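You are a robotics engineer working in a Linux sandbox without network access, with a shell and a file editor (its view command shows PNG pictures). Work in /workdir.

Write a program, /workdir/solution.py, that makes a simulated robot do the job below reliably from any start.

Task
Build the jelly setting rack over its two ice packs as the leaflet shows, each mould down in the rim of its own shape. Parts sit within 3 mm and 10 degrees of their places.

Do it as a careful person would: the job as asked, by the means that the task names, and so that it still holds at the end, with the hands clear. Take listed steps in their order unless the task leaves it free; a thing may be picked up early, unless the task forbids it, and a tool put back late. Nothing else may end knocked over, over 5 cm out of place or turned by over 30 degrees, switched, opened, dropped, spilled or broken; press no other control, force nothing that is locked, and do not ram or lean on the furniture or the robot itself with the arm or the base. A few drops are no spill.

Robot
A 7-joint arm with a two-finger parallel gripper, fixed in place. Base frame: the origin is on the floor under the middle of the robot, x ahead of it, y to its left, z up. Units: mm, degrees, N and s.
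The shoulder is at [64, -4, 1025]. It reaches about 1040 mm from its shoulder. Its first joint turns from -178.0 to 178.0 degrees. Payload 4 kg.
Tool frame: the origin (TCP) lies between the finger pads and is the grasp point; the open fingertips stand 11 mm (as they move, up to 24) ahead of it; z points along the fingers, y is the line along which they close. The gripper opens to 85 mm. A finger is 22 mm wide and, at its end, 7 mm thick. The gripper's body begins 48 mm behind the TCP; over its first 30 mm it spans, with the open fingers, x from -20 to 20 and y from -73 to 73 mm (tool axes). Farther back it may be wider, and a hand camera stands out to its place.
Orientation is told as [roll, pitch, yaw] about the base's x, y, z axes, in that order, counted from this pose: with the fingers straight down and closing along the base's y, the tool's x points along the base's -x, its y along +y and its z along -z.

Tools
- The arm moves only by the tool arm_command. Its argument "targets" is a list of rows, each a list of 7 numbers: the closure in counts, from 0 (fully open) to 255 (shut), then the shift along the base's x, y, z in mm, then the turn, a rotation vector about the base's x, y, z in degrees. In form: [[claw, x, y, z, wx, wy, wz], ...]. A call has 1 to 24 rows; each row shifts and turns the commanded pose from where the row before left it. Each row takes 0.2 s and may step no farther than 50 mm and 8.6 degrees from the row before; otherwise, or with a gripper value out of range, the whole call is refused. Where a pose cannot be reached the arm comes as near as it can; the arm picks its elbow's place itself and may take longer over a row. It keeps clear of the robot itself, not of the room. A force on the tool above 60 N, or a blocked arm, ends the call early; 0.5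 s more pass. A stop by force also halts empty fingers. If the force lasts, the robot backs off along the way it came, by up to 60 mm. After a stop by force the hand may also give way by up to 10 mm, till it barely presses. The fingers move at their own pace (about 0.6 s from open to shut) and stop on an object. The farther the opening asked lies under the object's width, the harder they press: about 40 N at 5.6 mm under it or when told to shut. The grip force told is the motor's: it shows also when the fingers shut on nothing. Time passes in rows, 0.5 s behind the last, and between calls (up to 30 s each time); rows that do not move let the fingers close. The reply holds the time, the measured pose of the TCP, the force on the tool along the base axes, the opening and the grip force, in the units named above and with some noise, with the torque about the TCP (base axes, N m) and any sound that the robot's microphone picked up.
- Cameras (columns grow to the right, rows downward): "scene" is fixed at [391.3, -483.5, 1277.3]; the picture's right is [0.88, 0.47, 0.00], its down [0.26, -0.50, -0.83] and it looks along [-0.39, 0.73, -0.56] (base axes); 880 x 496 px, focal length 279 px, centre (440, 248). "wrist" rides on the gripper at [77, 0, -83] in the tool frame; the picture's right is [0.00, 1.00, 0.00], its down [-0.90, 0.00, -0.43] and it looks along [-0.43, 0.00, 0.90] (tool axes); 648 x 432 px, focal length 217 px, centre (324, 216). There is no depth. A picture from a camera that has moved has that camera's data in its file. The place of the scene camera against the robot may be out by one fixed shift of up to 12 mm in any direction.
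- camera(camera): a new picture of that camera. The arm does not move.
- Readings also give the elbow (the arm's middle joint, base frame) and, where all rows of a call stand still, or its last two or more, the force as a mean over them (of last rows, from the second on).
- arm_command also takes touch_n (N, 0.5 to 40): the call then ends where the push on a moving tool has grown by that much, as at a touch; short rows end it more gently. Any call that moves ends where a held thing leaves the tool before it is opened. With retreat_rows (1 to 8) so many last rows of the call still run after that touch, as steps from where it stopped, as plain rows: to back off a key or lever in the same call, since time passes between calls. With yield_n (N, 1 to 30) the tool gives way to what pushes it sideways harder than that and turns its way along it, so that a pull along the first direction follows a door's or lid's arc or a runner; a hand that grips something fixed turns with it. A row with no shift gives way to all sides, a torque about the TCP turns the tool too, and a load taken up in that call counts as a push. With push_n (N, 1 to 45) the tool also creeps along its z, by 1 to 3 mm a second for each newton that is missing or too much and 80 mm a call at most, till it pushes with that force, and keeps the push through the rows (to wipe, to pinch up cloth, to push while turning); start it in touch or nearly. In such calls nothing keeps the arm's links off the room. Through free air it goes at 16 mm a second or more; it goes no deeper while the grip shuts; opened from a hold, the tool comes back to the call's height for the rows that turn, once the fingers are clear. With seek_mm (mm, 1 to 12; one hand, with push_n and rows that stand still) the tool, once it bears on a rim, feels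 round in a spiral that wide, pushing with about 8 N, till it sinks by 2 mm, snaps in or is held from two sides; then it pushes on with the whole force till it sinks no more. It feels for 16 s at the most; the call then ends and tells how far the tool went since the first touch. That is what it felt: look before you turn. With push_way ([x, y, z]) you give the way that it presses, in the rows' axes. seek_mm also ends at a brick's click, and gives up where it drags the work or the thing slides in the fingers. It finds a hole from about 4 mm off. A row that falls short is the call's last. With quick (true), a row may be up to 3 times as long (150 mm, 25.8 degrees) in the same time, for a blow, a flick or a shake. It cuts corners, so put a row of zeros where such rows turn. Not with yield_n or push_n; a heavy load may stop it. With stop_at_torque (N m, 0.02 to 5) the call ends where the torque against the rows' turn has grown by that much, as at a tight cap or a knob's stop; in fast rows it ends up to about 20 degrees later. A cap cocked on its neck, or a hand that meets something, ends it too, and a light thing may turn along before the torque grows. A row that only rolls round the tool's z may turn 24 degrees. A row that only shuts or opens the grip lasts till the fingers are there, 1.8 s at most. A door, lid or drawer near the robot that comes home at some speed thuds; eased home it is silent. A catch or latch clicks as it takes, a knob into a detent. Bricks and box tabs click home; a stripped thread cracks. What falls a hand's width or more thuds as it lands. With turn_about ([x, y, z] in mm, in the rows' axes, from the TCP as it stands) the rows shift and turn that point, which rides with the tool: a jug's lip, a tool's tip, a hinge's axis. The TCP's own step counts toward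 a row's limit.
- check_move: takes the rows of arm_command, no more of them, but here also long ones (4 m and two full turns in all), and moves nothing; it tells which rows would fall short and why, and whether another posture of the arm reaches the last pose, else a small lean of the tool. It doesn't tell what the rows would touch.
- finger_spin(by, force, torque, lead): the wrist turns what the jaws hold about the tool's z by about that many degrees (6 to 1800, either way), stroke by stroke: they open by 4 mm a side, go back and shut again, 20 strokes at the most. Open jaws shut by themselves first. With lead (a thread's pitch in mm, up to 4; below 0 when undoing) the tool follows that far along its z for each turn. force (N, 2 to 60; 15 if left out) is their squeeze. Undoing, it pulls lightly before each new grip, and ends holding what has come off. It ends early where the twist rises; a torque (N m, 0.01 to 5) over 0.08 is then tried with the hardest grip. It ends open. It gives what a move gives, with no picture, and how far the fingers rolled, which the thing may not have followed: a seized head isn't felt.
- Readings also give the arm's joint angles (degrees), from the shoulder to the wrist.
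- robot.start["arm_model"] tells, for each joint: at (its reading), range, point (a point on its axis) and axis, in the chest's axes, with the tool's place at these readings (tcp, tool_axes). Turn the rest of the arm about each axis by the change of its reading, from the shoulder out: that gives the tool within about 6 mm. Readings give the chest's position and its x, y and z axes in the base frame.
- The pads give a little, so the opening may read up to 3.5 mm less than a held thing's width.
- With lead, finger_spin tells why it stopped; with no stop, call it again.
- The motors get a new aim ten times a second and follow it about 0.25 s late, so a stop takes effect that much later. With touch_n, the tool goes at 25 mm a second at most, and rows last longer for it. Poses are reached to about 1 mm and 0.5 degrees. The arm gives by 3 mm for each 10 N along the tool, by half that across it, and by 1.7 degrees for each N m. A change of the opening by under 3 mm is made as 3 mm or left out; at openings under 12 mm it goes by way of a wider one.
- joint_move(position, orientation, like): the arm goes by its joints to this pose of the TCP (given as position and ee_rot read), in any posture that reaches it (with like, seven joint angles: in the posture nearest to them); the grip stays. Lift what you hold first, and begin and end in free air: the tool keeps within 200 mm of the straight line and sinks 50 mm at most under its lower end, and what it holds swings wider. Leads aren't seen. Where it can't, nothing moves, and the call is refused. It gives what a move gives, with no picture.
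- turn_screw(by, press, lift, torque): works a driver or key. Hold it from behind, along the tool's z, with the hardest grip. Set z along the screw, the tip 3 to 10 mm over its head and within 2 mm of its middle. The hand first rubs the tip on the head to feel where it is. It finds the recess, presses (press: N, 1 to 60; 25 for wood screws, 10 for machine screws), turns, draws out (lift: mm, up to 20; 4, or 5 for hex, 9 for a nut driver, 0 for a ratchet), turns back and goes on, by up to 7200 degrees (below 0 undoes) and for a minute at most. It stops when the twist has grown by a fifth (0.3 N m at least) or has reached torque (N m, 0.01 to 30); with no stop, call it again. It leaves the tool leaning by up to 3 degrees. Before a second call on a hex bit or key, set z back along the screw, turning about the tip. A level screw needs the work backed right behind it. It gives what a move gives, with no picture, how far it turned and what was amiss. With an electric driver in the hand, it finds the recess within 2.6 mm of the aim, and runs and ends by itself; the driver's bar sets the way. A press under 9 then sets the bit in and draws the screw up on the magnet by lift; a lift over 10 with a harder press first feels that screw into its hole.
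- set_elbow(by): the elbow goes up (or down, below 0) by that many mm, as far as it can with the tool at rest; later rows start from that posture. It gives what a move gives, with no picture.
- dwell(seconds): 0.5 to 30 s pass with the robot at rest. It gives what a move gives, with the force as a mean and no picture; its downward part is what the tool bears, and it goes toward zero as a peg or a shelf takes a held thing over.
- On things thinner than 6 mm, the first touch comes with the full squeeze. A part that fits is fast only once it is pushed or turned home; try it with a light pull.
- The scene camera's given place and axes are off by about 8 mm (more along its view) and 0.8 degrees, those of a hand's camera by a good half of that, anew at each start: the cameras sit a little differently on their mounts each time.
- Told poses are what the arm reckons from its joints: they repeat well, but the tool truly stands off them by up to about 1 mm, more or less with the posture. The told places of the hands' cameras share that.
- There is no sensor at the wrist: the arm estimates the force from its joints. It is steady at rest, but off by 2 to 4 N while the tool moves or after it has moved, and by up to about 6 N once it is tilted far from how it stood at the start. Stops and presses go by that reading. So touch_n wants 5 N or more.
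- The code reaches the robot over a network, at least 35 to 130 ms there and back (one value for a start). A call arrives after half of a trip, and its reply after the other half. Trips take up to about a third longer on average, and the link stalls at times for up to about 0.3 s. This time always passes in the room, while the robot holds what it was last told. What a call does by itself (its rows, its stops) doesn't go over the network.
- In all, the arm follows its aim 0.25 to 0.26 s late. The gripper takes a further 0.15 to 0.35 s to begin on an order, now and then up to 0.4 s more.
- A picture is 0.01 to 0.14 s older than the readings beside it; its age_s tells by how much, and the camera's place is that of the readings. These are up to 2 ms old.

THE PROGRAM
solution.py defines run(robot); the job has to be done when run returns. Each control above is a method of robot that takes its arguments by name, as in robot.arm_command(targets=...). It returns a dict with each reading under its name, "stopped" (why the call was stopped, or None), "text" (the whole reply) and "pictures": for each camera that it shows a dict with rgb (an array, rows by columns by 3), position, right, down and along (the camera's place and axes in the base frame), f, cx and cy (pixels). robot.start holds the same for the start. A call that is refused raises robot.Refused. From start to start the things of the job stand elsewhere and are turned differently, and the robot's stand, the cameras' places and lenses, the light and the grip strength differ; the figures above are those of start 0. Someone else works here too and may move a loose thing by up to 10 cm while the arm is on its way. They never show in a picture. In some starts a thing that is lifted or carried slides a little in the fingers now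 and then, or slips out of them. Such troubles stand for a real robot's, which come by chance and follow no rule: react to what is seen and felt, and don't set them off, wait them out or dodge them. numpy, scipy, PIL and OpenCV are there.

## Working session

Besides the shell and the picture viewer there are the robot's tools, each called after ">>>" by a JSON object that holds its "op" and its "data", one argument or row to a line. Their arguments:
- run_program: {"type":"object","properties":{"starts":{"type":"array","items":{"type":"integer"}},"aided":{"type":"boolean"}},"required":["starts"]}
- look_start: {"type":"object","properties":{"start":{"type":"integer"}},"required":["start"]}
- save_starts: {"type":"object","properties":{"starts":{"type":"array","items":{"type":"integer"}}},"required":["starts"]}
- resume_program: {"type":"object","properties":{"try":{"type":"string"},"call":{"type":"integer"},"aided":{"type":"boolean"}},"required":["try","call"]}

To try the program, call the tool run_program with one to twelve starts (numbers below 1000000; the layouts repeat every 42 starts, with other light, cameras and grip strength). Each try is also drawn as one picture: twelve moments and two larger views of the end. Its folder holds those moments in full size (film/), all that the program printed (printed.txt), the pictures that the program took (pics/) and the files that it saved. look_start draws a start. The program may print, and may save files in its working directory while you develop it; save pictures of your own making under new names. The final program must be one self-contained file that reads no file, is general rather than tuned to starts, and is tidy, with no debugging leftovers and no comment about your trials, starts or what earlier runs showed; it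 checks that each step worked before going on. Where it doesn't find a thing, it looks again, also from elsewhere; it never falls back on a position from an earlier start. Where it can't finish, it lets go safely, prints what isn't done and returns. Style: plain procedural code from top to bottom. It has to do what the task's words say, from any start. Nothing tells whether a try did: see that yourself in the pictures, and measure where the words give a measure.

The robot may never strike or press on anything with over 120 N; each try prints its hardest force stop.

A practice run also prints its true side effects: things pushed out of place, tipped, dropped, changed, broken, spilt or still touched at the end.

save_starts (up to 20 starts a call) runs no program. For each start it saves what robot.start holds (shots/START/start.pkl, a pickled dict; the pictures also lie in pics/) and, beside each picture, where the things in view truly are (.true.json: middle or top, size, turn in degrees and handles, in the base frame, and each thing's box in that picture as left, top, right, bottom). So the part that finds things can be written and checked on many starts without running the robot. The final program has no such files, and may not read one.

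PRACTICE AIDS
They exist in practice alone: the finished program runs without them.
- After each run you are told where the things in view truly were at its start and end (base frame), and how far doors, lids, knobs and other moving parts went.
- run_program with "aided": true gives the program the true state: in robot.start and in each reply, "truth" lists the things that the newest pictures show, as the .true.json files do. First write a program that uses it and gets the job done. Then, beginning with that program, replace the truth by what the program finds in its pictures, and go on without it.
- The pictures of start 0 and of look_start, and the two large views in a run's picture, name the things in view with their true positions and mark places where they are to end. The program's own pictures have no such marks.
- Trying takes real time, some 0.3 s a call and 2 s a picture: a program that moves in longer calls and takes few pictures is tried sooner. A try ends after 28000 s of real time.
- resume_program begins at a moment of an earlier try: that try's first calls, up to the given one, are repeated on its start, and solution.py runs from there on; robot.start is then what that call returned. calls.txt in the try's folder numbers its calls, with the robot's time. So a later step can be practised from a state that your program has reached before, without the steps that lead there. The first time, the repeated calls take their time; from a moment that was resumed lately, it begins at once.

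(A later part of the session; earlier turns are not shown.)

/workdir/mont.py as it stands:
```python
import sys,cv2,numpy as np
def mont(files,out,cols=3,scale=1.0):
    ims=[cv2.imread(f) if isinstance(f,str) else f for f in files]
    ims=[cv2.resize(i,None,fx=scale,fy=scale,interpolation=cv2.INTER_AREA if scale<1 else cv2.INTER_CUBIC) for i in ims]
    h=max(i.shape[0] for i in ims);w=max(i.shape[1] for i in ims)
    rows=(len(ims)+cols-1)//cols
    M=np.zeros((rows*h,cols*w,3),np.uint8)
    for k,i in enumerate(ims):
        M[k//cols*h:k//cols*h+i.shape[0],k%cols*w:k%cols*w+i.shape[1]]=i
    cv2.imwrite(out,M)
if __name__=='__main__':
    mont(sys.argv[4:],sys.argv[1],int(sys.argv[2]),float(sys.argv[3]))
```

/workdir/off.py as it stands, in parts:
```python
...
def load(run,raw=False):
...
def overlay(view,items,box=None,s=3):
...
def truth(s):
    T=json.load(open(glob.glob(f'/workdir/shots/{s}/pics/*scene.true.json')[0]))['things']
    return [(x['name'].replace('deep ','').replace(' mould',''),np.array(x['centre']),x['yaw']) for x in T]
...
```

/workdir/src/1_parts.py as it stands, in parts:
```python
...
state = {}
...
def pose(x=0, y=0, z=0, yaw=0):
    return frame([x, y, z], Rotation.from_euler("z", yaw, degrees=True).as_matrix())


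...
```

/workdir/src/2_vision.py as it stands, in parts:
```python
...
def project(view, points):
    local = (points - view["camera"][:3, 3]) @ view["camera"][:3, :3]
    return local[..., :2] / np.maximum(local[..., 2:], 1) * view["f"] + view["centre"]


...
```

```bash
cd /workdir && cat src/5_steps.py dev_tail.py build.sh off.py show.py
```

```text
# ---------------------------------------------------------------- finding the parts

def look_around(shift=0):
    aim_fingers(OPEN)
    return [look_from(camera_over([x - shift, y + shift, state["counter"] + 250], heading + shift, lean))
            for x, y, heading, lean in SURVEY]


def floor_of(kind):
    return state["counter"] + {"pan": 0, "post": TRAY_FLOOR + SOCKET}.get(kind, TRAY_FLOOR)


def take_stock(views):
    for kind, count in COUNT.items():
        if len(things_of(kind)) < count:
            thing = {"kind": kind, "on": None}
            for where in find(thing, views, *WORKPLACE, floor_of(kind)):
                if len(things_of(kind)) < count and not taken(thing, where):
                    state["things"].append({**thing, "pose": where})
                    print("  found", kind, sp(where))  #DBG


def survey():
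    views = look_around()
    calibrate(views)
    print("calibrated", state["mount"][:3, 3], state["counter"])  #DBG
    take_stock(views)
    if len(state["things"]) < sum(COUNT.values()):
        take_stock(look_around(35))
    missing = [kind for kind, count in COUNT.items() if len(things_of(kind)) < count]
    if missing:
        raise Setback("not found: " + ", ".join(missing))


def views_of(where):
    """Two pictures of a place from above, from different sides."""
    spot = where[:3, 3] + [0, 0, 215]
    tools = [camera_over(spot - [*unit(spot[:2]) * 40, 0] + pose(yaw=bearing(where))[:3, 1] * side * 40,
                         bearing(where) - 25 * side, 18) for side in (1, -1)]
    return [look_from(within_reach(tool)) for tool in tools]


def nearby(thing, views):
    """A part that someone has shifted, if these pictures show it."""
    old = pose_of(thing)
    found = find(thing, views, old[:2, 3] - 120, old[:2, 3] + 120, old[2, 3])
    if not found:
        return None
    return min((found[0] @ turn for turn in turns_of(thing["kind"])), key=lambda new: np.linalg.norm(turn_between(old, new)))


def keep_track(thing, view):
    """Follows a part, looking for it if it is not where it was. What it stands on is taken to move with it."""
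    where = refit(thing, [view])
    if where is None:
        where = nearby(thing, [view])
    if where is None:
        where = nearby(thing, views_of(pose_of(thing)))
    if where is None:
        raise Setback(f"the {thing['kind']} is not where it was")
    change, root = where @ np.linalg.inv(pose_of(thing)), thing
    while root["on"] is not None:
        root = root["on"]
    shift = apart(where, pose_of(thing))
    set_pose(root, change @ pose_of(root))
    return shift


def note_neighbours(thing, view):
    for other in state["things"]:
        if other is not thing and other["on"] is None and other["kind"] in HOLD and other["kind"] not in RIMS \
                and apart(pose_of(other), pose_of(thing)) < 160 \
                and in_sight(view, apply(pose_of(other), EDGES[other["kind"]]["points"]), other).mean() > 0.9:
            where = refit(other, [view])
            where = nearby(other, [view]) if where is None else where
            if where is not None:
                set_pose(other, where)


# ---------------------------------------------------------------- taking a part and setting it

def take(kind, support, seat):
    """Grips a loose part of this kind and lifts it."""
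    choice, shift = [thing for thing in things_of(kind) if thing["on"] is None], np.inf
    for _ in range(8):
        plan = best_plan(choice, pose_of(support) @ seat)
        if plan is None:
            raise Setback(f"no grip suits the {kind}")
        thing, hover = plan["thing"], raised(plan["tool"], HOVER)
        if shift < 3 and apart(state["tool"], hover) < 6 and np.linalg.norm(turn_between(state["tool"], hover)) < 8:
            break
        print("  plan", kind, "cost %.1f width %.1f open %.1f" % (plan["cost"], plan["width"], plan["opening"]))  #DBG
        aim_fingers(plan["opening"])
        travel(hover)
        view = look()
        shift = keep_track(thing, view)
        note_neighbours(thing, view)
    else:
        raise Setback(f"the {kind} does not come to rest")
    aim_fingers(plan["opening"])
    settle(raised(plan["tool"], BULK[kind][:, 1, 2].max() - HOLD[kind][1] + 6))
    left = lower(plan["tool"])
    if left > 3:
        raise Setback(f"the fingers came down on something at the {kind}")
    set_fingers(0)
    print("    gripped left %.1f width %.1f" % (left, state["opening"]))  #DBG
    if abs(state["opening"] - plan["width"]) > 4:
        raise Setback(f"the jaws missed the {kind}")
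    state["width"] = state["opening"]
    hand_over(thing, "hand")
    lift(HOVER)
    return thing


def setting_for(thing, support, seat):
    where = pose_of(support) @ seat
    cost, tool = best_setting(thing["kind"], np.linalg.inv(thing["pose"]), state["width"], where, obstacles(where, thing))
    if cost == np.inf:
        raise Setback(f"the {thing['kind']} can't be set down as it is held")
    return tool


def put(thing, support, seat):
    """Sets the held part into its seat, lets go and checks it."""
    kind = thing["kind"]
    clear = 24 if kind == "pack" else 17
    if kind in RIMS:
        aside = raised(setting_for(thing, support, seat), 35)
        aside[:2, 3] -= pose_of(support)[:2, 1] * np.sign(pose_of(support)[0, 1]) * 135
        view = look_from(within_reach(aside))
        refit_held(thing, view)
        keep_track(support, view)
    for _ in range(6):
        goal = setting_for(thing, support, seat)
        travel(raised(goal, clear))
        view = look()
        refit_held(thing, view)
        if kind not in RIMS:
            keep_track(support, view)
        goal = setting_for(thing, support, seat)
        if apart(state["tool"], goal) > 5 or np.linalg.norm(turn_between(state["tool"], goal)) > 5:
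            continue
        settle(raised(goal, 13))
        left = lower(raised(goal, -1)) - 1
        print("    lowered left %.1f" % left, (state["tool"][:3, 3] - goal[:3, 3]).round(1), turn_between(goal, state["tool"]).round(1))  #DBG
        if left < 2.5:
            break
        lift(clear)
    else:
        raise Setback(f"the {kind} does not go down into its place")
    let_go(support)
    check(thing, support, seat, look())


def let_go(carrier):
    hand_over(held(), carrier)
    set_fingers(state["opening"] + 5.5)
    lift(HOVER + 10)


def check(thing, support, seat, view):
    where = refit(thing, [view], TIPPED)
    if where is not None:
        set_pose(thing, where)
    keep = pose_of(thing)
    below = refit(support, [view])
    off = np.linalg.inv((pose_of(support) if below is None else below) @ seat) @ keep
    turn = 0 if thing["kind"] == "post" else wrap(yaw_of(off), 360 / FOLD[thing["kind"]])
    print("  CHECK", thing["kind"], off[:3, 3].round(1), "turn %.1f tilt %.1f" % (turn, tilt_of(off)), where is None, below is None)  #DBG
    if where is None or np.linalg.norm(off[:2, 3]) > 2.2 or abs(off[2, 3]) > 3.5 or abs(turn) > 6 or tilt_of(off) > 6:
        hand_over(thing, None)
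        raise Setback(f"the {thing['kind']} does not sit in its place")


def recover():
    raise Setback("no recovery yet")


def fit_part(kind, support, seat):
    for _ in range(5):
        try:
            print("STEP", kind, sp(pose_of(support) @ seat))  #DBG
            return put(take(kind, support, seat), support, seat)
        except Setback as setback:
            print(f"Trying again: {setback}.")
            recover()
    raise Setback(f"the {kind} could not be put in its place")


def draw_near(deck, support, seat):
    """Slides a deck that is out of reach toward the robot, with the shut fingers behind its fin."""
    for _ in range(4):
        if best_plan([deck], pose_of(support) @ seat):
            return
        where = pose_of(deck)
        where = where @ pose(yaw=0 if where[1, 0] > 0 else 180)
        for roll in range(15, 46, 5):
            hook = where @ pose(y=-5, z=36) @ small_move(np.array([0, 0, 0, -roll, 0, 0])) @ pose(y=-9) \
                   @ tool_pose([0, 0, 0], 0, 30) @ pose(z=10 - fingertip(0))
            if np.linalg.norm(wrist_of(raised(hook, HOVER))) < ARM_REACH - 15:
                break
        aim_fingers(0)
        travel(raised(hook, HOVER))
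        if keep_track(deck, look()) > 3:
            continue
        if lower(hook) < 3:
            for distance in range(20, 151, 10):
                if best_plan([{**deck, "pose": where @ pose(y=distance - 15)}], pose_of(support) @ seat):
                    break
            pull = pose(*where[:2, 1] * (distance + 3))
            follow([pull @ hook], 5, touch_n=20)
            set_pose(deck, pose(*(state["tool"][:2, 3] - hook[:2, 3] - 3 * where[:2, 1])) @ pose_of(deck))
            follow([pose(*-4 * where[:2, 1]) @ state["tool"]])
        lift(HOVER)
        keep_track(deck, look())


def jobs():
    """The leaflet's steps as (kind, what it goes on, its seat there), the far ones first."""
    def far_first(support, seats):
        return sorted(seats, key=lambda seat: -np.linalg.norm((pose_of(support) @ seat)[:2, 3]))

    (pan,), (white,), (teal,) = (things_of(kind) for kind in ("pan", "white deck", "teal deck"))
    for seat in far_first(pan, [pose(x, y, PAN_FLOOR) for x, y in POCKETS]):
        yield "pack", pan, seat
    yield "white deck", pan, pose(z=LEDGE)
    for deck in (white, teal):
        if deck is teal:
            for seat in far_first(white, [pose(x, y, SOCKET) for x, y in SOCKETS]):
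                yield "post", white, seat
            yield "teal deck", white, pose(z=SOCKET + POST)
        for shape, _, _, _ in RIMS[deck["kind"]]:
            for seat in far_first(deck, [pose(x, y, PLATE, turn) for name, x, y, turn in rims_of(deck["kind"]) if name == shape]):
                yield shape, deck, seat


def run(robot):
    state.update(robot=robot, balance=np.ones(3, np.float32), mount=np.eye(4), counter=COUNTER_GUESS, things=[], claw=0)
    ready = tool_pose([450, 0, 1000], 0, 10)
    angles = Rotation.from_matrix(ready[:3, :3] @ np.diag([-1, 1, -1])).as_euler("xyz", degrees=True)
    note(robot.joint_move(position=ready[:3, 3].tolist(), orientation=angles.tolist(), like=[0, 15, 0, 90, 0, 70, 0]))
    try:
        survey()
        for kind, support, seat in jobs():
            if kind in RIMS:
                draw_near(things_of(kind)[0], support, seat)
            fit_part(kind, support, seat)
    except Setback as setback:
        print(f"Not done: {setback}.")
        look()
    look_from(camera_over(pose_of(things_of("pan")[0])[:3, 3] + [-60, 0, 300], 10, 20))


# ---- development logging
import pickle as _pk, time as _tm
_look, _run, _LOG = look, run, []
def look():
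    v = _look()
    _LOG.append({k: v[k] for k in v if k != "rgb"} | {"view": v})
    v["n"] = len(_LOG) - 1
    return v
def sp(w): return '(%.1f %.1f %.1f y%.1f t%.1f)'%(*w[:3,3],yaw_of(w),tilt_of(w))
def run(robot):
    t0 = _tm.time()
    try:
        _run(robot)
    finally:
        print("real seconds", _tm.time() - t0, "cpu", _tm.process_time())
        for m in _LOG:
            m["camera"] = m.pop("view")["camera"]
        _pk.dump({"views": _LOG, "state": {k: v for k, v in state.items() if k != "robot"}}, open("meta.pkl", "wb"))
def rel(a, b): return '[%.1f %.1f %.1f | %.1f %.1f %.1f]' % (*(state["tool"][:3,:3].T @ (b[:3,3]-a[:3,3])), *(state["tool"][:3,:3].T @ turn_between(a, b)))
#!/bin/bash
# build.sh [dev|final] [extra files]
cd /workdir
if [ "$1" = final ]; then cat src/[0-9]_*.py | grep -v '#DBG$' > solution.py; else shift; cat src/[0-9]_*.py "$@" dev_tail.py > solution.py; fi
python3 -c "import ast;ast.parse(open('solution.py').read())" && wc -l solution.py
import pickle,sys,glob,time,json
import numpy as np
np.set_printoptions(suppress=True,linewidth=200,precision=2)
exec(''.join(open(f).read() for f in sorted(glob.glob('/workdir/src/[0-9]_*.py'))))
from mont import mont
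def oldview(r):
    p=r['pictures']['wrist']
    l,_,rr=np.linalg.svd(np.stack([p['right'],p['down'],p['along']],1)); told=frame(p['position'],l@rr)
    s,c=np.sin(np.radians(25.53)),np.cos(np.radians(25.53))
    nom=frame(CAMERA_IN_TOOL,np.array([[0,1,0],[-c,0,-s],[-s,0,c]]).T)
    return dict(rgb=p['rgb'].astype(np.float32)/255*state['balance'],told=told,camera=told@state['mount'],f=p['f'],centre=np.array([p['cx'],p['cy']])-.5,tool=told@np.linalg.inv(nom),opening=r['state']['gripper_width'] if 'state' in r else 85)
def load(run,raw=False):
    d=glob.glob('/workdir/runs/'+run)[0]
    m=pickle.load(open(d+'/meta.pkl','rb'))
    files=[f for f in sorted(glob.glob(d+'/pics/*_wrist.png'),key=lambda f:int(f.split('/')[-1].split('_')[0])) if not f.endswith('/000_wrist.png')]
    assert len(files)==len(m['views']),(len(files),len(m['views']))
    state.clear()
    if raw: state.update(balance=np.ones(3,np.float32),mount=np.eye(4),counter=740,things=[])
    else: state.update(m['state'])
    for v,f in zip(m['views'],files):
        v['file']=f; v['rgb']=cv2.imread(f)[:,:,::-1].astype(np.float32)/255*state['balance']
        if raw: v['camera']=v['told']
    return m['views']
def overlay(view,items,box=None,s=3):
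    im=np.clip(view['rgb'][:,:,::-1]*255,0,255).astype(np.uint8)
    x0,y0,x1,y1=box or (0,0,648,432)
    im=cv2.resize(im[y0:y1,x0:x1],None,fx=s,fy=s,interpolation=cv2.INTER_CUBIC)
    for th,w in items:
        e=visible_edges(view,th,w)
        for q in project(view,apply(w,e['points'])):
            cv2.circle(im,tuple(np.rint(((q-[x0,y0]+.5)*s-.5)*16).astype(int)),14,(0,0,255) if th['kind'] not in('heart','hexagon') else (0,255,0),-1,cv2.LINE_AA,4)
    return im
def sp(w): return '(%.1f %.1f %.1f y%.1f t%.1f)'%(*w[:3,3],yaw_of(w),tilt_of(w))
state.update(balance=np.ones(3,np.float32),mount=np.eye(4),counter=740,things=[])
def calibrated(s):
    v=load(f'006_start{s}',True); st,cams=pickle.load(open('/workdir/cal_all.pkl','rb'))[s]
    state.update(st); state['things']=[]
    for x,c in zip(v,cams): x['camera']=c; x['rgb']*=state['balance']
    return v
def truth(s):
    T=json.load(open(glob.glob(f'/workdir/shots/{s}/pics/*scene.true.json')[0]))['things']
    return [(x['name'].replace('deep ','').replace(' mould',''),np.array(x['centre']),x['yaw']) for x in T]
def rel(a, b): return "[%.1f %.1f %.1f | %.1f %.1f %.1f]" % (*(state["tool"][:3,:3].T @ (b[:3,3]-a[:3,3])), *(state["tool"][:3,:3].T @ turn_between(a, b)))
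from off import *
V=load(sys.argv[1]); ims=[]
box=tuple(map(int,sys.argv[3].split(','))) if len(sys.argv)>3 else (0,0,648,432)
s=float(sys.argv[4]) if len(sys.argv)>4 else 1
for i in map(int,sys.argv[2].split(',')): ims.append(overlay(V[i],[],box,s))
mont(ims,'view/a.png',int(sys.argv[5]) if len(sys.argv)>5 else 2,1)
```

```bash
cd /workdir && sed -n 48,70p src/2_vision.py; ls runs; cat runs/007_start3/printed.txt | cut -c1-200 | head -150
```

```text
def in_sight(view, points, owner):
    """Which points of a part lie in the picture and are hidden neither by the hand nor by another part."""
    pixels = project(view, points)
    seen = ((pixels > 4) & (pixels < np.array(view["rgb"].shape[1::-1]) - 5)).all(1)
    seen &= ~behind_boxes(view, points, view["tool"], hand_boxes(view["opening"])[:-1])
    for thing in state["things"]:
        if thing is not owner and thing["kind"] != "pan":
            seen &= ~behind_boxes(view, points, pose_of(thing, view["tool"]), BULK[thing["kind"]])
    return seen


def trust_of(view):
    """From 0 to 1 for each pixel: it shows the room, not the hand, and steeply from above."""
    if "trust" not in view:
        rows, columns = view["rgb"].shape[:2]
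        pixels = np.stack(np.meshgrid(np.arange(0, columns, 4) + 1.5, np.arange(0, rows, 4) + 1.5), -1)
        ways = unit(rays(view, pixels.reshape(-1, 2)))
        hidden = behind_boxes(view, view["camera"][:3, 3] + 500 * ways, view["tool"], hand_boxes(view["opening"])[:-1])
        trust = (~hidden * np.clip(-4 * ways[:, 2] - 2, 0, 1)).reshape(pixels.shape[:2]).astype(np.float32)
        view["trust"] = cv2.resize(cv2.erode(trust, np.ones((3, 3)), borderValue=0), (columns, rows))
    return view["trust"]


002_start1
003_start0
004_start6
005_start6
006_start0
006_start1
006_start10
006_start12
006_start14
006_start16
006_start18
006_start2
006_start3
006_start5
006_start7
006_start9
007_start3
    travel [457.9 -89.2 897.1] [-70.   8.   0.] reach 426 miss 0.3 [-8.3, 21.6, -1.5, 111.1, 11.6, 44.1, -71.2]
    travel [ 605.3 -110.   882.2] [ 0. 25.  0.] reach 451 miss 0.8 [-33.2, 33.1, -26.5, 105.1, 23.9, 21.6, -7.2]
    travel [455.   23.9 892.8] [75. 12.  0.] reach 417 miss 0.7 [-48.0, 37.5, -63.3, 111.3, 29.8, 48.5, 47.2]
    travel [594.  195.2 885.7] [-35.  20.   0.] reach 537 miss 0.4 [26.6, 38.0, -4.7, 87.1, 27.6, 49.6, -82.1]
    travel [499.4 257.  900.6] [115.   5.   0.] reach 540 miss 0.5 [-4.1, 48.2, -58.9, 85.5, 38.1, 67.5, 55.8]
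    travel [592.  392.5 880.6] [15. 28.  0.] reach 544 miss 1.0 [35.7, 41.6, -10.5, 85.7, 37.3, 32.8, -55.1]
    travel [412.3 611.  894.9] [-20.  10.   0.] reach 720 miss 0.8 [62.8, 66.0, -7.8, 24.0, 16.9, 89.4, -85.9]
    travel [622.6 589.9 882.2] [60. 25.  0.] reach 703 miss 0.3 [36.7, 66.6, -29.7, 33.7, 23.9, 58.9, 8.2]
calibrated [ 0.26594417 -1.42984116 -4.69495108] 740.0357599384124
  found pan (670.3 286.0 739.6 y81.3 t0.2)
  found white deck (525.2 580.1 743.2 y87.1 t0.0)
  found teal deck (680.8 572.5 743.0 y87.2 t0.0)
  found pack (492.0 363.4 743.0 y88.8 t0.1)
  found pack (490.3 287.7 742.8 y88.8 t0.1)
  found heart (492.8 5.0 743.1 y6.7 t0.0)
  found heart (567.3 13.3 742.9 y6.8 t0.0)
  found star (639.1 21.5 742.8 y6.4 t0.0)
  found star (506.9 -144.2 743.0 y6.3 t0.0)
  found leaf (655.8 -127.5 742.9 y126.4 t0.0)
  found leaf (581.3 -135.9 743.1 y126.4 t0.0)
  found square (647.4 -53.1 743.0 y6.5 t0.0)
  found square (721.9 -44.7 742.9 y6.4 t0.0)
  found triangle (713.5 29.8 743.0 y6.4 t0.0)
  found triangle (498.4 -69.7 743.1 y6.4 t0.0)
  found hexagon (573.0 -61.5 743.1 y6.3 t0.0)
  found hexagon (730.3 -119.1 742.8 y6.5 t0.0)
  found post (508.8 215.2 752.6 y-0.1 t0.0)
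  found post (507.8 173.3 753.0 y-0.1 t0.1)
  found post (467.8 174.3 753.1 y-0.1 t0.0)
  found post (468.9 215.9 752.5 y-0.0 t0.0)
STEP pack (676.6 327.5 742.5 y81.3 t0.2)
  plan pack cost 0.5 width 50.0 open 64.0
    travel [490.3 287.7 808.5] [-1.  0. -0.] reach 526 miss 0.6 [25.8, 44.0, -12.9, 89.5, 12.1, 47.7, -44.6]
    refit pack (490.3 287.7 742.8 y88.8 t0.1) -> (490.0 287.6 742.9 y88.7 t0.1) q 0.95 [8]
    refit post (508.8 215.2 752.6 y-0.1 t0.0) -> (509.7 216.5 754.6 y0.2 t0.1) q 0.79 [8]
    refit post (507.8 173.3 753.0 y-0.1 t0.1) -> (508.6 174.7 754.2 y-0.1 t0.1) q 0.75 [8]
    gripped left 0.5 width 50.2
    travel [676.9 327.6 792.7] [-9.  0. -0.] reach 703 miss 2.1 [25.5, 69.2, -10.2, 34.7, 10.3, 76.3, -40.6]
    held pack firm [-1.0 -0.0 1.8 | -0.0 -0.8 0.2] q 0.95 slid [-2.2 0.1 3.0 | -0.1 -1.7 0.3] q 0.93 9
    refit pan (670.3 286.0 739.6 y81.3 t0.2) -> (669.7 285.8 738.8 y81.4 t0.1) q 0.86 [9]
    lowered left 1.9 [0.5 0.  1.9] [0.2 0.1 0.1]
    refit pack (676.5 327.4 743.6 y81.5 t0.2) -> (675.9 328.5 742.3 y81.4 t0.2) q 0.86 [10]
    refit pan (669.7 285.8 738.8 y81.4 t0.1) -> (670.2 286.3 739.6 y81.3 t0.1) q 0.92 [10]
  CHECK pack [ 0.5  0.7 -0.2] turn 0.1 tilt 0.2 False False
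STEP pack (663.4 244.3 741.9 y81.4 t0.1)
  plan pack cost 0.0 width 50.0 open 64.0
    travel [492.  363.5 808.8] [-1.  0. -0.] reach 572 miss 0.3 [33.1, 49.0, -12.7, 78.4, 11.7, 53.9, -49.8]
    refit pack (492.0 363.4 743.0 y88.8 t0.1) -> (491.8 363.5 743.0 y88.6 t0.0) q 0.95 [11]
    refit post (509.7 216.5 754.6 y0.2 t0.1) -> (509.6 217.5 754.4 y0.3 t0.1) q 0.79 [11]
    refit post (468.9 215.9 752.5 y-0.0 t0.0) -> (470.1 218.3 754.3 y0.0 t0.0) q 0.81 [11]
    gripped left -0.0 width 50.2
    travel [663.9 245.3 794.2] [-8.  0.  0.] reach 656 miss 0.8 [17.7, 61.0, -11.4, 53.7, 11.0, 66.2, -36.1]
    held pack firm [-0.3 -1.5 1.0 | -0.1 -0.7 -0.2] q 0.93 slid [-1.2 -1.4 2.0 | -0.6 -1.3 -0.5] q 0.92 12
    refit pan (669.7 285.8 738.8 y81.4 t0.1) -> (670.2 286.0 739.2 y81.4 t0.1) q 0.70 [12]
    lowered left 2.0 [ 0.2 -0.3  2. ] [0.1 0.3 0.1]
    refit pack (663.9 244.2 744.3 y81.4 t0.4) -> (663.3 244.5 742.3 y81.6 t0.2) q 0.89 [13]
    refit pan (670.2 286.0 739.2 y81.4 t0.1) -> (670.3 286.0 739.1 y81.4 t0.1) q 0.84 [13]
  CHECK pack [-0.   0.7  0.2] turn 0.2 tilt 0.2 False False
STEP white deck (670.2 286.0 767.2 y81.4 t0.1)
  plan white deck cost 0.8 width 8.0 open 22.0
    travel [525.1 577.7 822. ] [87. 10.  0.] reach 706 miss 0.5 [41.6, 70.0, -30.1, 32.9, 23.4, 72.2, 30.7]
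    refit white deck (525.2 580.1 743.2 y87.1 t0.0) -> (524.9 580.0 743.4 y87.2 t0.1) q 0.66 [14]
    gripped left -1.0 width 7.9
    travel [537.  304.1 866.3] [81. 10.  0.] reach 554 miss 0.6 [8.6, 45.7, -35.2, 82.2, 21.1, 53.2, 35.7]
    held white deck firm [0.2 0.3 0.6 | 0.2 -0.1 0.2] q 0.64 slid [0.2 0.4 0.6 | 0.4 -0.1 0.2] q 0.65 15
    refit pan (670.2 286.0 739.2 y81.4 t0.1) -> (670.4 285.9 739.4 y81.3 t0.0) q 0.91 [15]
    travel [670.1 283.4 822.9] [81. 10.  0.] reach 653 miss 1.3 [8.0, 61.9, -34.1, 55.0, 23.8, 63.7, 47.4]
    held white deck firm [0.4 0.5 -0.4 | 0.0 -0.2 -0.1] q 0.45 slid [0.6 0.8 -2.0 | -0.8 -0.5 -0.3] q 0.57 16
    lowered left 2.5 [0.8 0.5 2.5] [-0.5 -0.4 -0. ]
    refit white deck (671.4 286.1 769.8 y81.2 t0.7) -> (670.4 285.8 768.0 y81.0 t0.2) q 0.71 [17]
    refit pan (670.4 285.9 739.4 y81.3 t0.0) -> (669.9 286.1 739.5 y81.4 t0.0) q 0.72 [17]
  CHECK white deck [-0.3 -0.5  0.5] turn -0.4 tilt 0.2 False False
STEP star (707.2 280.0 770.9 y-9.0 t0.2)
  plan star cost 0.7 width 44.5 open 58.5
    travel [638.9  19.5 815.9] [24.  5. -0.] reach 563 miss 0.6 [-9.6, 48.2, -18.7, 80.5, 15.7, 49.1, 12.1]
    refit star (639.1 21.5 742.8 y6.4 t0.0) -> (639.0 21.6 743.2 y6.4 t0.0) q 0.96 [18]
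    refit heart (567.3 13.3 742.9 y6.8 t0.0) -> (567.2 13.5 743.1 y6.4 t0.0) q 0.96 [18]
    refit square (721.9 -44.7 742.9 y6.4 t0.0) -> (721.7 -44.5 743.0 y6.4 t0.0) q 0.96 [18]
    refit triangle (713.5 29.8 743.0 y6.4 t0.0) -> (713.3 29.9 743.0 y6.4 t0.0) q 0.95 [18]
    gripped left 0.4 width 43.9
    travel [707.6 278.8 821.3] [ 9.  5. -0.] reach 689 miss 2.4 [20.7, 64.1, -10.1, 41.0, 11.0, 70.8, -18.9]
    held star firm [-0.6 -0.8 0.3 | 0.1 -0.2 -0.3] q 0.92 slid [-0.9 -0.9 0.5 | 0.4 -0.4 -0.2] q 0.92 19
    refit white deck (670.4 285.8 768.0 y81.0 t0.2) -> (670.3 285.8 767.2 y80.8 t0.0) q 0.57 [19]
    lowered left 0.2 [ 0.2 -0.5  0.2] [0.  0.1 0. ]
    refit star (707.1 279.4 770.3 y-9.1 t0.2) -> (706.8 279.8 770.0 y-9.2 t0.4) q 0.94 [20]
    refit white deck (670.3 285.8 767.2 y80.8 t0.0) -> (670.5 285.9 767.5 y80.9 t0.0) q 0.55 [20]
  CHECK star [-0.5 -0.3 -0.5] turn -0.1 tilt 0.4 False False
STEP star (633.5 291.7 770.2 y170.8 t0.0)
  plan star cost 0.3 width 44.5 open 58.5
    travel [ 506.3 -142.3  816.1] [-12.   5.   0.] reach 453 miss 0.8 [-24.4, 35.8, -9.0, 105.6, 8.7, 34.0, -1.5]
    refit star (506.9 -144.2 743.0 y6.3 t0.0) -> (507.1 -144.2 743.3 y6.4 t0.0) q 0.96 [21]
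    refit heart (492.8 5.0 743.1 y6.7 t0.0) -> (493.0 5.0 743.2 y6.5 t0.0) q 0.95 [21]
    refit leaf (581.3 -135.9 743.1 y126.4 t0.0) -> (581.4 -135.8 743.3 y126.5 t0.0) q 0.95 [21]
    refit hexagon (573.0 -61.5 743.1 y6.3 t0.0) -> (573.0 -61.4 743.2 y6.5 t0.0) q 0.96 [21]
    gripped left -0.5 width 43.9
    travel [632.9 293.2 820.1] [ 9.  5. -0.] reach 628 miss 0.6 [22.7, 54.7, -11.1, 63.0, 12.5, 58.9, -26.4]
    held star firm [0.1 -0.2 0.3 | 0.1 -0.2 0.5] q 0.94 slid [-0.1 -0.3 0.4 | 0.2 -0.4 0.7] q 0.94 22
    refit white deck (670.3 285.8 767.2 y80.8 t0.0) -> (670.5 285.6 767.8 y81.0 t0.1) q 0.67 [22]
    lowered left 0.1 [ 0.  -0.1  0.1] [ 0.1 -0.2 -0.2]
    refit star (633.9 291.4 771.0 y26.8 t0.2) -> (633.7 291.9 770.8 y27.2 t0.3) q 0.94 [23]
    refit white deck (670.5 285.6 767.8 y81.0 t0.1) -> (670.6 285.9 768.0 y81.0 t0.1) q 0.71 [23]
  CHECK star [ 0.1 -0.2 -0.2] turn 0.3 tilt 0.2 False False
STEP leaf (697.9 222.5 770.8 y-69.0 t0.1)
  plan leaf cost 0.9 width 32.2 open 46.2
    travel [ 580.7 -134.9  817.9] [-54.   5.   0.] reach 527 miss 0.7 [-10.4, 42.2, 4.0, 89.6, 0.5, 44.5, -40.5]
    refit leaf (581.4 -135.8 743.3 y126.5 t0.0) -> (581.9 -136.0 743.1 y126.4 t0.0) q 0.95 [24]
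    refit leaf (655.8 -127.5 742.9 y126.4 t0.0) -> (656.1 -127.5 743.0 y126.4 t0.0) q 0.96 [24]
    refit hexagon (730.3 -119.1 742.8 y6.5 t0.0) -> (730.8 -119.1 742.7 y6.4 t0.0) q 0.96 [24]
    gripped left -0.1 width 31.4
    travel [697.5 223.7 822.8] [-69.   5.  -0.] reach 685 miss 0.7 [25.1, 62.9, 11.2, 43.2, -5.0, 74.6, -87.7]
    held leaf firm [-0.5 -0.2 -0.3 | 0.0 -0.2 0.8] q 0.51 slid [-7.1 -0.0 2.5 | -0.5 -14.2 -1.4] q 0.72 25
    refit white deck (670.5 285.6 767.8 y81.0 t0.1) -> (670.8 285.8 767.6 y81.0 t0.0) q 0.79 [25]
    travel [696.4 226.3 825.9] [-71.  20.   1.] reach 686 miss 0.9 [34.4, 64.4, 19.0, 43.3, 2.8, 75.0, -97.7]
    held leaf firm [0.0 -0.2 -0.5 | -0.0 -0.2 0.2] q 0.75 slid [0.2 -0.4 -3.0 | 0.7 3.3 1.6] q 0.84 26
    refit white deck (670.8 285.8 767.6 y81.0 t0.0) -> (670.9 285.8 767.8 y81.0 t0.0) q 0.86 [26]
    lowered left -1.2 [ 0.3 -0.4 -1.2] [ 0.1  0.  -0.3]
    refit leaf (698.6 222.4 769.6 y110.7 t0.1) -> (697.6 221.2 769.4 y109.4 t2.8) q 0.95 [27]
    refit white deck (670.9 285.8 767.8 y81.0 t0.0) -> (670.6 285.9 767.8 y81.1 t0.0) q 0.73 [27]
  CHECK leaf [ 1.3 -1.1 -1.4] turn -1.7 tilt 2.8 False False
STEP leaf (643.5 348.9 770.8 y111.0 t0.0)
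  plan leaf cost 0.6 width 32.2 open 46.2
    travel [ 655.5 -126.6  817.6] [-54.   5.  -0.] reach 598 miss 0.5 [-8.2, 50.1, 4.3, 72.3, 0.2, 53.8, -42.9]
    refit leaf (656.1 -127.5 743.0 y126.4 t0.0) -> (656.1 -127.5 743.2 y126.4 t0.0) q 0.95 [28]
    refit hexagon (730.8 -119.1 742.7 y6.4 t0.0) -> (730.4 -119.0 742.9 y6.6 t0.0) q 0.96 [28]
    gripped left 0.4 width 31.7
    travel [643.1 350.2 822.9] [-69.   5.  -0.] reach 694 miss 1.0 [36.4, 64.5, 11.0, 39.6, -5.1, 77.4, -99.3]
    held leaf firm [-0.3 -0.5 0.4 | -0.0 0.0 -0.4] q 0.66 slid [-3.8 -0.4 1.8 | 0.5 -4.9 -1.9] q 0.77 29
    refit white deck (670.9 285.8 767.8 y81.0 t0.0) -> (670.9 285.8 767.8 y80.9 t0.0) q 0.42 [29]
    travel [643.2 349.7 825.3] [-71.  10.  -0.] reach 703 miss 0.8 [38.6, 66.4, 13.6, 35.6, -3.1, 81.2, -103.4]
    held leaf firm [-0.2 -0.5 0.7 | 0.0 0.4 1.1] q 0.75 slid [-0.6 0.6 1.0 | -2.1 -6.9 0.7] q 0.82 30
    refit white deck (670.9 285.8 767.8 y80.9 t0.0) -> (670.8 285.9 767.9 y80.9 t0.0) q 0.47 [30]
    lowered left -1.1 [-0.6  0.4 -1.1] [0.1 0.1 0.1]
    refit leaf (642.8 349.5 769.8 y111.0 t0.2) -> (643.1 348.1 769.9 y111.1 t1.7) q 0.94 [31]
    refit white deck (670.8 285.9 767.9 y80.9 t0.0) -> (671.0 285.2 767.9 y80.9 t0.0) q 0.55 [31]
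  CHECK leaf [-0.   0.5 -1. ] turn 0.2 tilt 1.7 False False
STEP heart (717.8 337.1 770.9 y-9.1 t0.0)
  plan heart cost 1.5 width 39.0 open 53.0
    travel [568.5   9.9 817.6] [51. 10. -0.] reach 486 miss 0.6 [-23.4, 43.0, -31.1, 98.3, 21.3, 38.2, 35.7]
    refit heart (567.2 13.5 743.1 y6.4 t0.0) -> (567.0 13.3 743.0 y6.3 t0.0) q 0.96 [32]
    refit square (647.4 -53.1 743.0 y6.5 t0.0) -> (647.2 -53.1 742.8 y6.5 t0.0) q 0.96 [32]
    refit triangle (713.3 29.9 743.0 y6.4 t0.0) -> (713.5 29.7 742.5 y6.4 t0.0) q 0.96 [32]
    gripped left 0.2 width 38.3
    travel [717.8 333.3 823.2] [36. 10. -0.] reach 690 miss 1.9 [20.7, 65.3, -18.6, 40.4, 17.2, 65.6, 2.8]
    held heart firm [-0.9 0.5 0.4 | -0.0 0.2 -0.4] q 0.45 slid [-3.4 0.3 1.5 | -1.7 -2.4 2.5] q 0.70 33
    refit white deck (670.8 285.9 767.9 y80.9 t0.0) -> (670.5 285.2 766.8 y80.9 t0.0) q 0.75 [33]
    lowered left -1.9 [-0.1 -0.1 -1.9] [-0.  -0.1  0.1]
    refit heart (717.5 336.3 767.9 y-9.0 t0.2) -> (717.5 336.1 769.2 y-10.0 t1.0) q 0.90 [34]
    refit white deck (670.5 285.2 766.8 y80.9 t0.0) -> (670.6 285.7 766.9 y80.9 t0.0) q 0.77 [34]
  CHECK heart [-0.  -0.8 -0.7] turn -0.8 tilt 1.0 False False
STEP heart (623.5 234.0 769.8 y170.9 t0.0)
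```

View /workdir/start0/pics/000_scene.png

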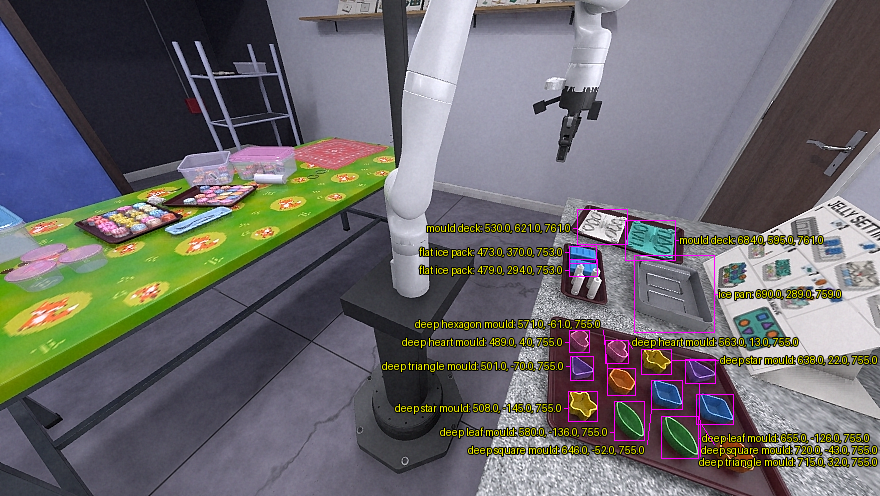

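```bash
cd /workdir && cat runs/007_start3/printed.txt | cut -c1-200 | tail -n +150; python3 show.py 007_start3 25,26,29,30,33,36 224,130,424,330 2.5 3
```

```text
STEP heart (623.5 234.0 769.8 y170.9 t0.0)
  plan heart cost 0.9 width 36.4 open 50.4
    travel [491.6   5.9 817.4] [-84.   5.   0.] reach 441 miss 0.4 [12.8, 34.2, 12.7, 108.4, -4.1, 37.6, -82.8]
    refit heart (493.0 5.0 743.2 y6.5 t0.0) -> (492.9 4.8 743.3 y6.5 t0.0) q 0.94 [35]
    refit triangle (498.4 -69.7 743.1 y6.4 t0.0) -> (498.6 -69.8 743.2 y6.4 t0.0) q 0.95 [35]
    refit hexagon (573.0 -61.4 743.2 y6.5 t0.0) -> (573.0 -61.5 742.9 y6.4 t0.0) q 0.96 [35]
    gripped left -0.5 width 36.0
    travel [624.9 232.6 820.7] [81.  5. -0.] reach 606 miss 0.6 [3.5, 56.3, -36.1, 69.1, 29.5, 60.6, 41.3]
    held heart firm [0.2 -0.1 1.1 | -0.0 0.3 -0.2] q 0.89 slid [-0.0 0.1 1.4 | -0.4 0.2 -0.5] q 0.90 36
    refit white deck (670.5 285.2 766.8 y80.9 t0.0) -> (670.6 284.9 767.9 y81.0 t0.0) q 0.60 [36]
    lowered left -0.7 [-0.2 -0.8 -0.7] [ 0.1 -0.  -0.2]
    refit heart (623.5 233.0 770.2 y170.8 t0.2) -> (623.8 233.1 768.9 y170.6 t0.8) q 0.94 [37]
    refit white deck (670.6 284.9 767.9 y81.0 t0.0) -> (671.0 285.6 768.3 y81.1 t0.0) q 0.78 [37]
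  CHECK heart [ 0.2  1.2 -2.3] turn -0.5 tilt 0.8 False False
STEP post (740.3 373.1 778.0 y81.0 t0.0)
  plan post cost 0.6 width 18.0 open 32.0
    travel [506.2 173.3 844.3] [30. 15.  0.] reach 416 miss 0.6 [4.5, 31.4, -20.4, 112.2, 19.4, 24.3, -7.7]
    refit post (508.6 174.7 754.2 y-0.1 t0.1) -> (508.9 172.4 755.3 y-0.3 t0.1) q 0.67 [38]
    refit post (509.6 217.5 754.4 y0.3 t0.1) -> (510.0 213.1 755.3 y-3.7 t0.1) q 0.75 [38]
  plan post cost 0.3 width 18.0 open 32.0
    travel [465.5 173.  843.2] [30. 15. -0.] reach 380 miss 0.7 [7.8, 27.7, -18.5, 119.2, 20.0, 20.6, -11.2]
    refit post (467.8 174.3 753.1 y-0.1 t0.0) -> (468.5 172.9 754.4 y7.9 t0.0) q 0.64 [39]
    refit post (510.0 213.1 755.3 y-3.7 t0.1) -> (509.0 213.1 756.6 y-3.7 t0.1) q 0.81 [39]
    refit post (508.9 172.4 755.3 y-0.3 t0.1) -> (508.1 172.8 756.6 y-4.4 t0.1) q 0.83 [39]
    refit post (470.1 218.3 754.3 y0.0 t0.0) -> (470.1 213.9 756.0 y-4.0 t0.1) q 0.75 [39]
  plan post cost 0.3 width 18.0 open 32.0
    travel [466.3 171.2 844.5] [38. 15.  0.] reach 383 miss 0.8 [0.0, 29.1, -25.9, 118.8, 22.6, 21.1, -3.8]
    refit post (468.5 172.9 754.4 y7.9 t0.0) -> (469.0 173.1 755.3 y7.8 t0.1) q 0.68 [40]
    refit post (509.0 213.1 756.6 y-3.7 t0.1) -> (509.1 213.2 757.0 y-3.7 t0.0) q 0.83 [40]
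    refit post (508.1 172.8 756.6 y-4.4 t0.1) -> (508.1 173.0 757.3 y-4.4 t0.1) q 0.84 [40]
    refit post (470.1 213.9 756.0 y-4.0 t0.1) -> (470.4 213.9 756.7 y-12.0 t0.1) q 0.84 [40]
    gripped left -0.4 width 18.2
    travel [737.8 372.1 845. ] [21. 15. -0.] reach 706 miss 0.7 [25.4, 67.2, -17.3, 32.5, 20.0, 67.3, -14.6]
    held post firm [-0.6 -0.2 -0.0 | -0.1 -0.5 -0.4] q 0.31 slid [-2.6 -0.6 2.5 | -0.3 -3.4 1.7] q 0.54 41
    refit white deck (670.6 284.9 767.9 y81.0 t0.0) -> (670.9 285.7 767.1 y81.0 t0.0) q 0.78 [41]
    lowered left 0.5 [0.1 0.2 0.5] [-0.1  0.  -0. ]
    refit post (740.6 373.9 777.6 y-9.0 t0.1) -> (743.4 375.0 779.6 y-17.0 t1.9) q 0.73 [42]
    refit white deck (670.9 285.7 767.1 y81.0 t0.0) -> (674.3 285.7 766.6 y79.2 t0.0) q 0.35 [42]
  CHECK post [2.6 3.9 3. ] turn 0.0 tilt 1.9 False False
Trying again: the post does not sit in its place.
Not done: no recovery yet.
    travel [567.7 278.1 934.1] [10. 20.  0.] reach 520 miss 0.8 [24.2, 31.0, -12.8, 90.9, 22.1, 42.2, -38.5]
real seconds 263.1474287509918 cpu 56.610253656
```

View /workdir/view/a.png

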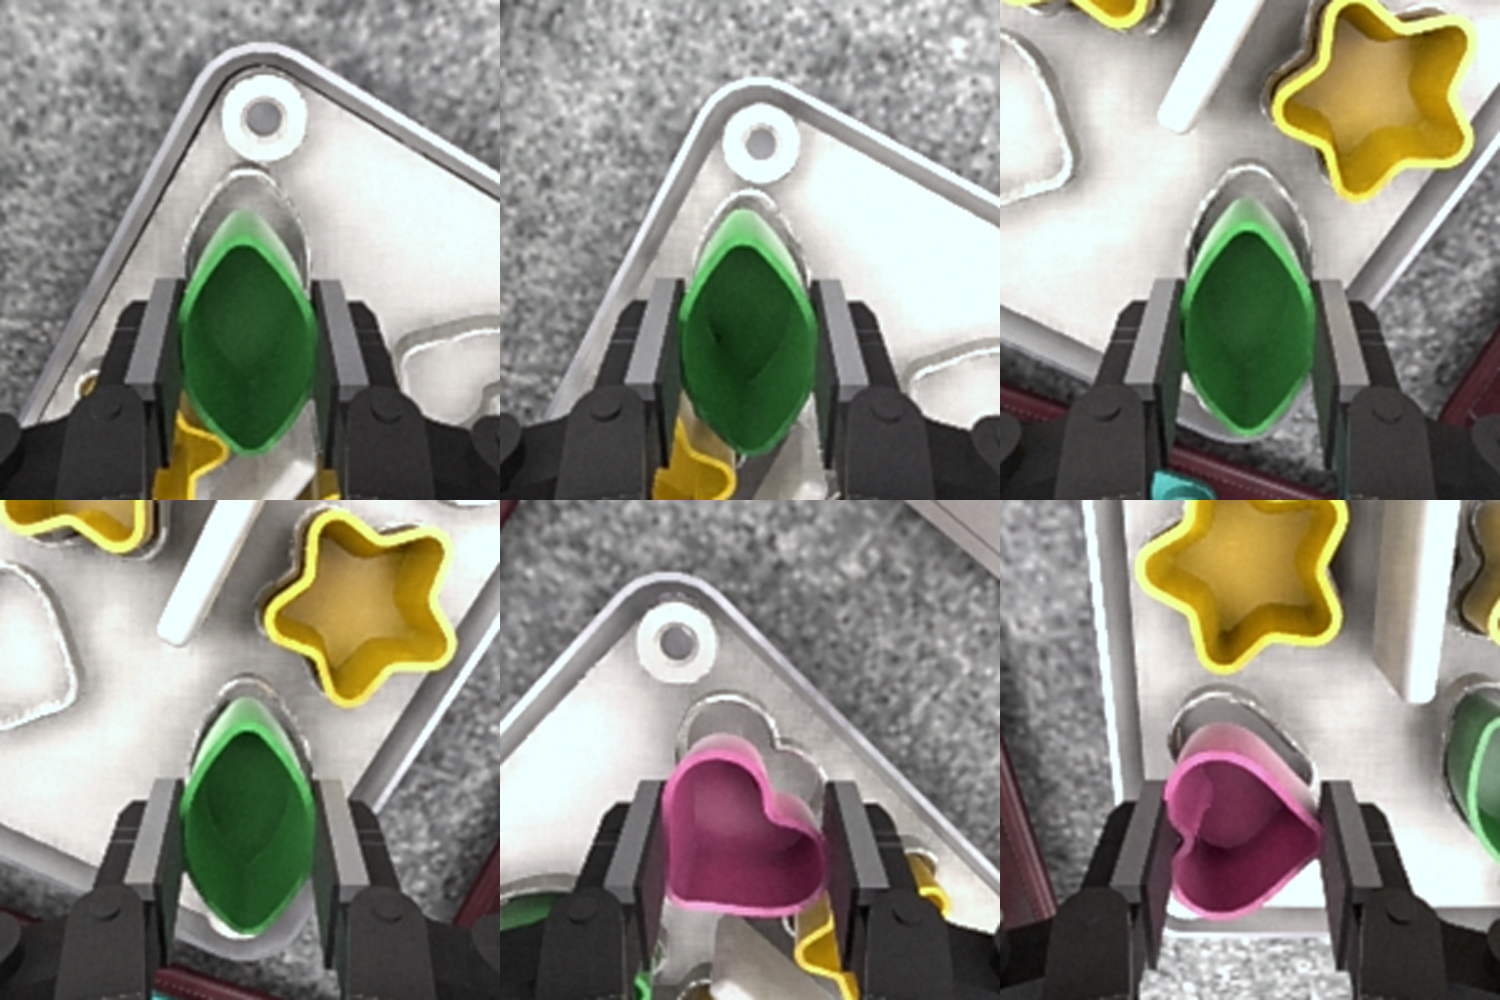

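```bash
cd /workdir && cat > t7.py <<'E'
from off import *
V=load('007_start3')
T=[t for t in truth(3) if 'leg' in t[0]]
print(T)
posts=[pose(508.8,215.2,753),pose(507.8,173.3,753),pose(467.8,174.3,753),pose(468.9,215.9,753)]
state['things']=[{'kind':'post','on':None,'pose':p} for p in posts]
ims=[]
for i in (8,38,40):
    v=V[i]
    c=project(v,np.array([488,194,790.])).astype(int)
    x0=int(np.clip(c[0]-90,0,648-180)); y0=int(np.clip(c[1]-90,0,432-180))
    ims.append(overlay(v,[],(x0,y0,x0+180,y0+180),3))
for i in (8,38,40):
    v=V[i]
    c=project(v,np.array([488,194,790.])).astype(int)
    x0=int(np.clip(c[0]-90,0,648-180)); y0=int(np.clip(c[1]-90,0,432-180))
    ims.append(overlay(v,[(t,t['pose']) for t in state['things']],(x0,y0,x0+180,y0+180),3))
mont(ims,'view/a.png',3,1)
E
python3 t7.py
```

```text
[]
```

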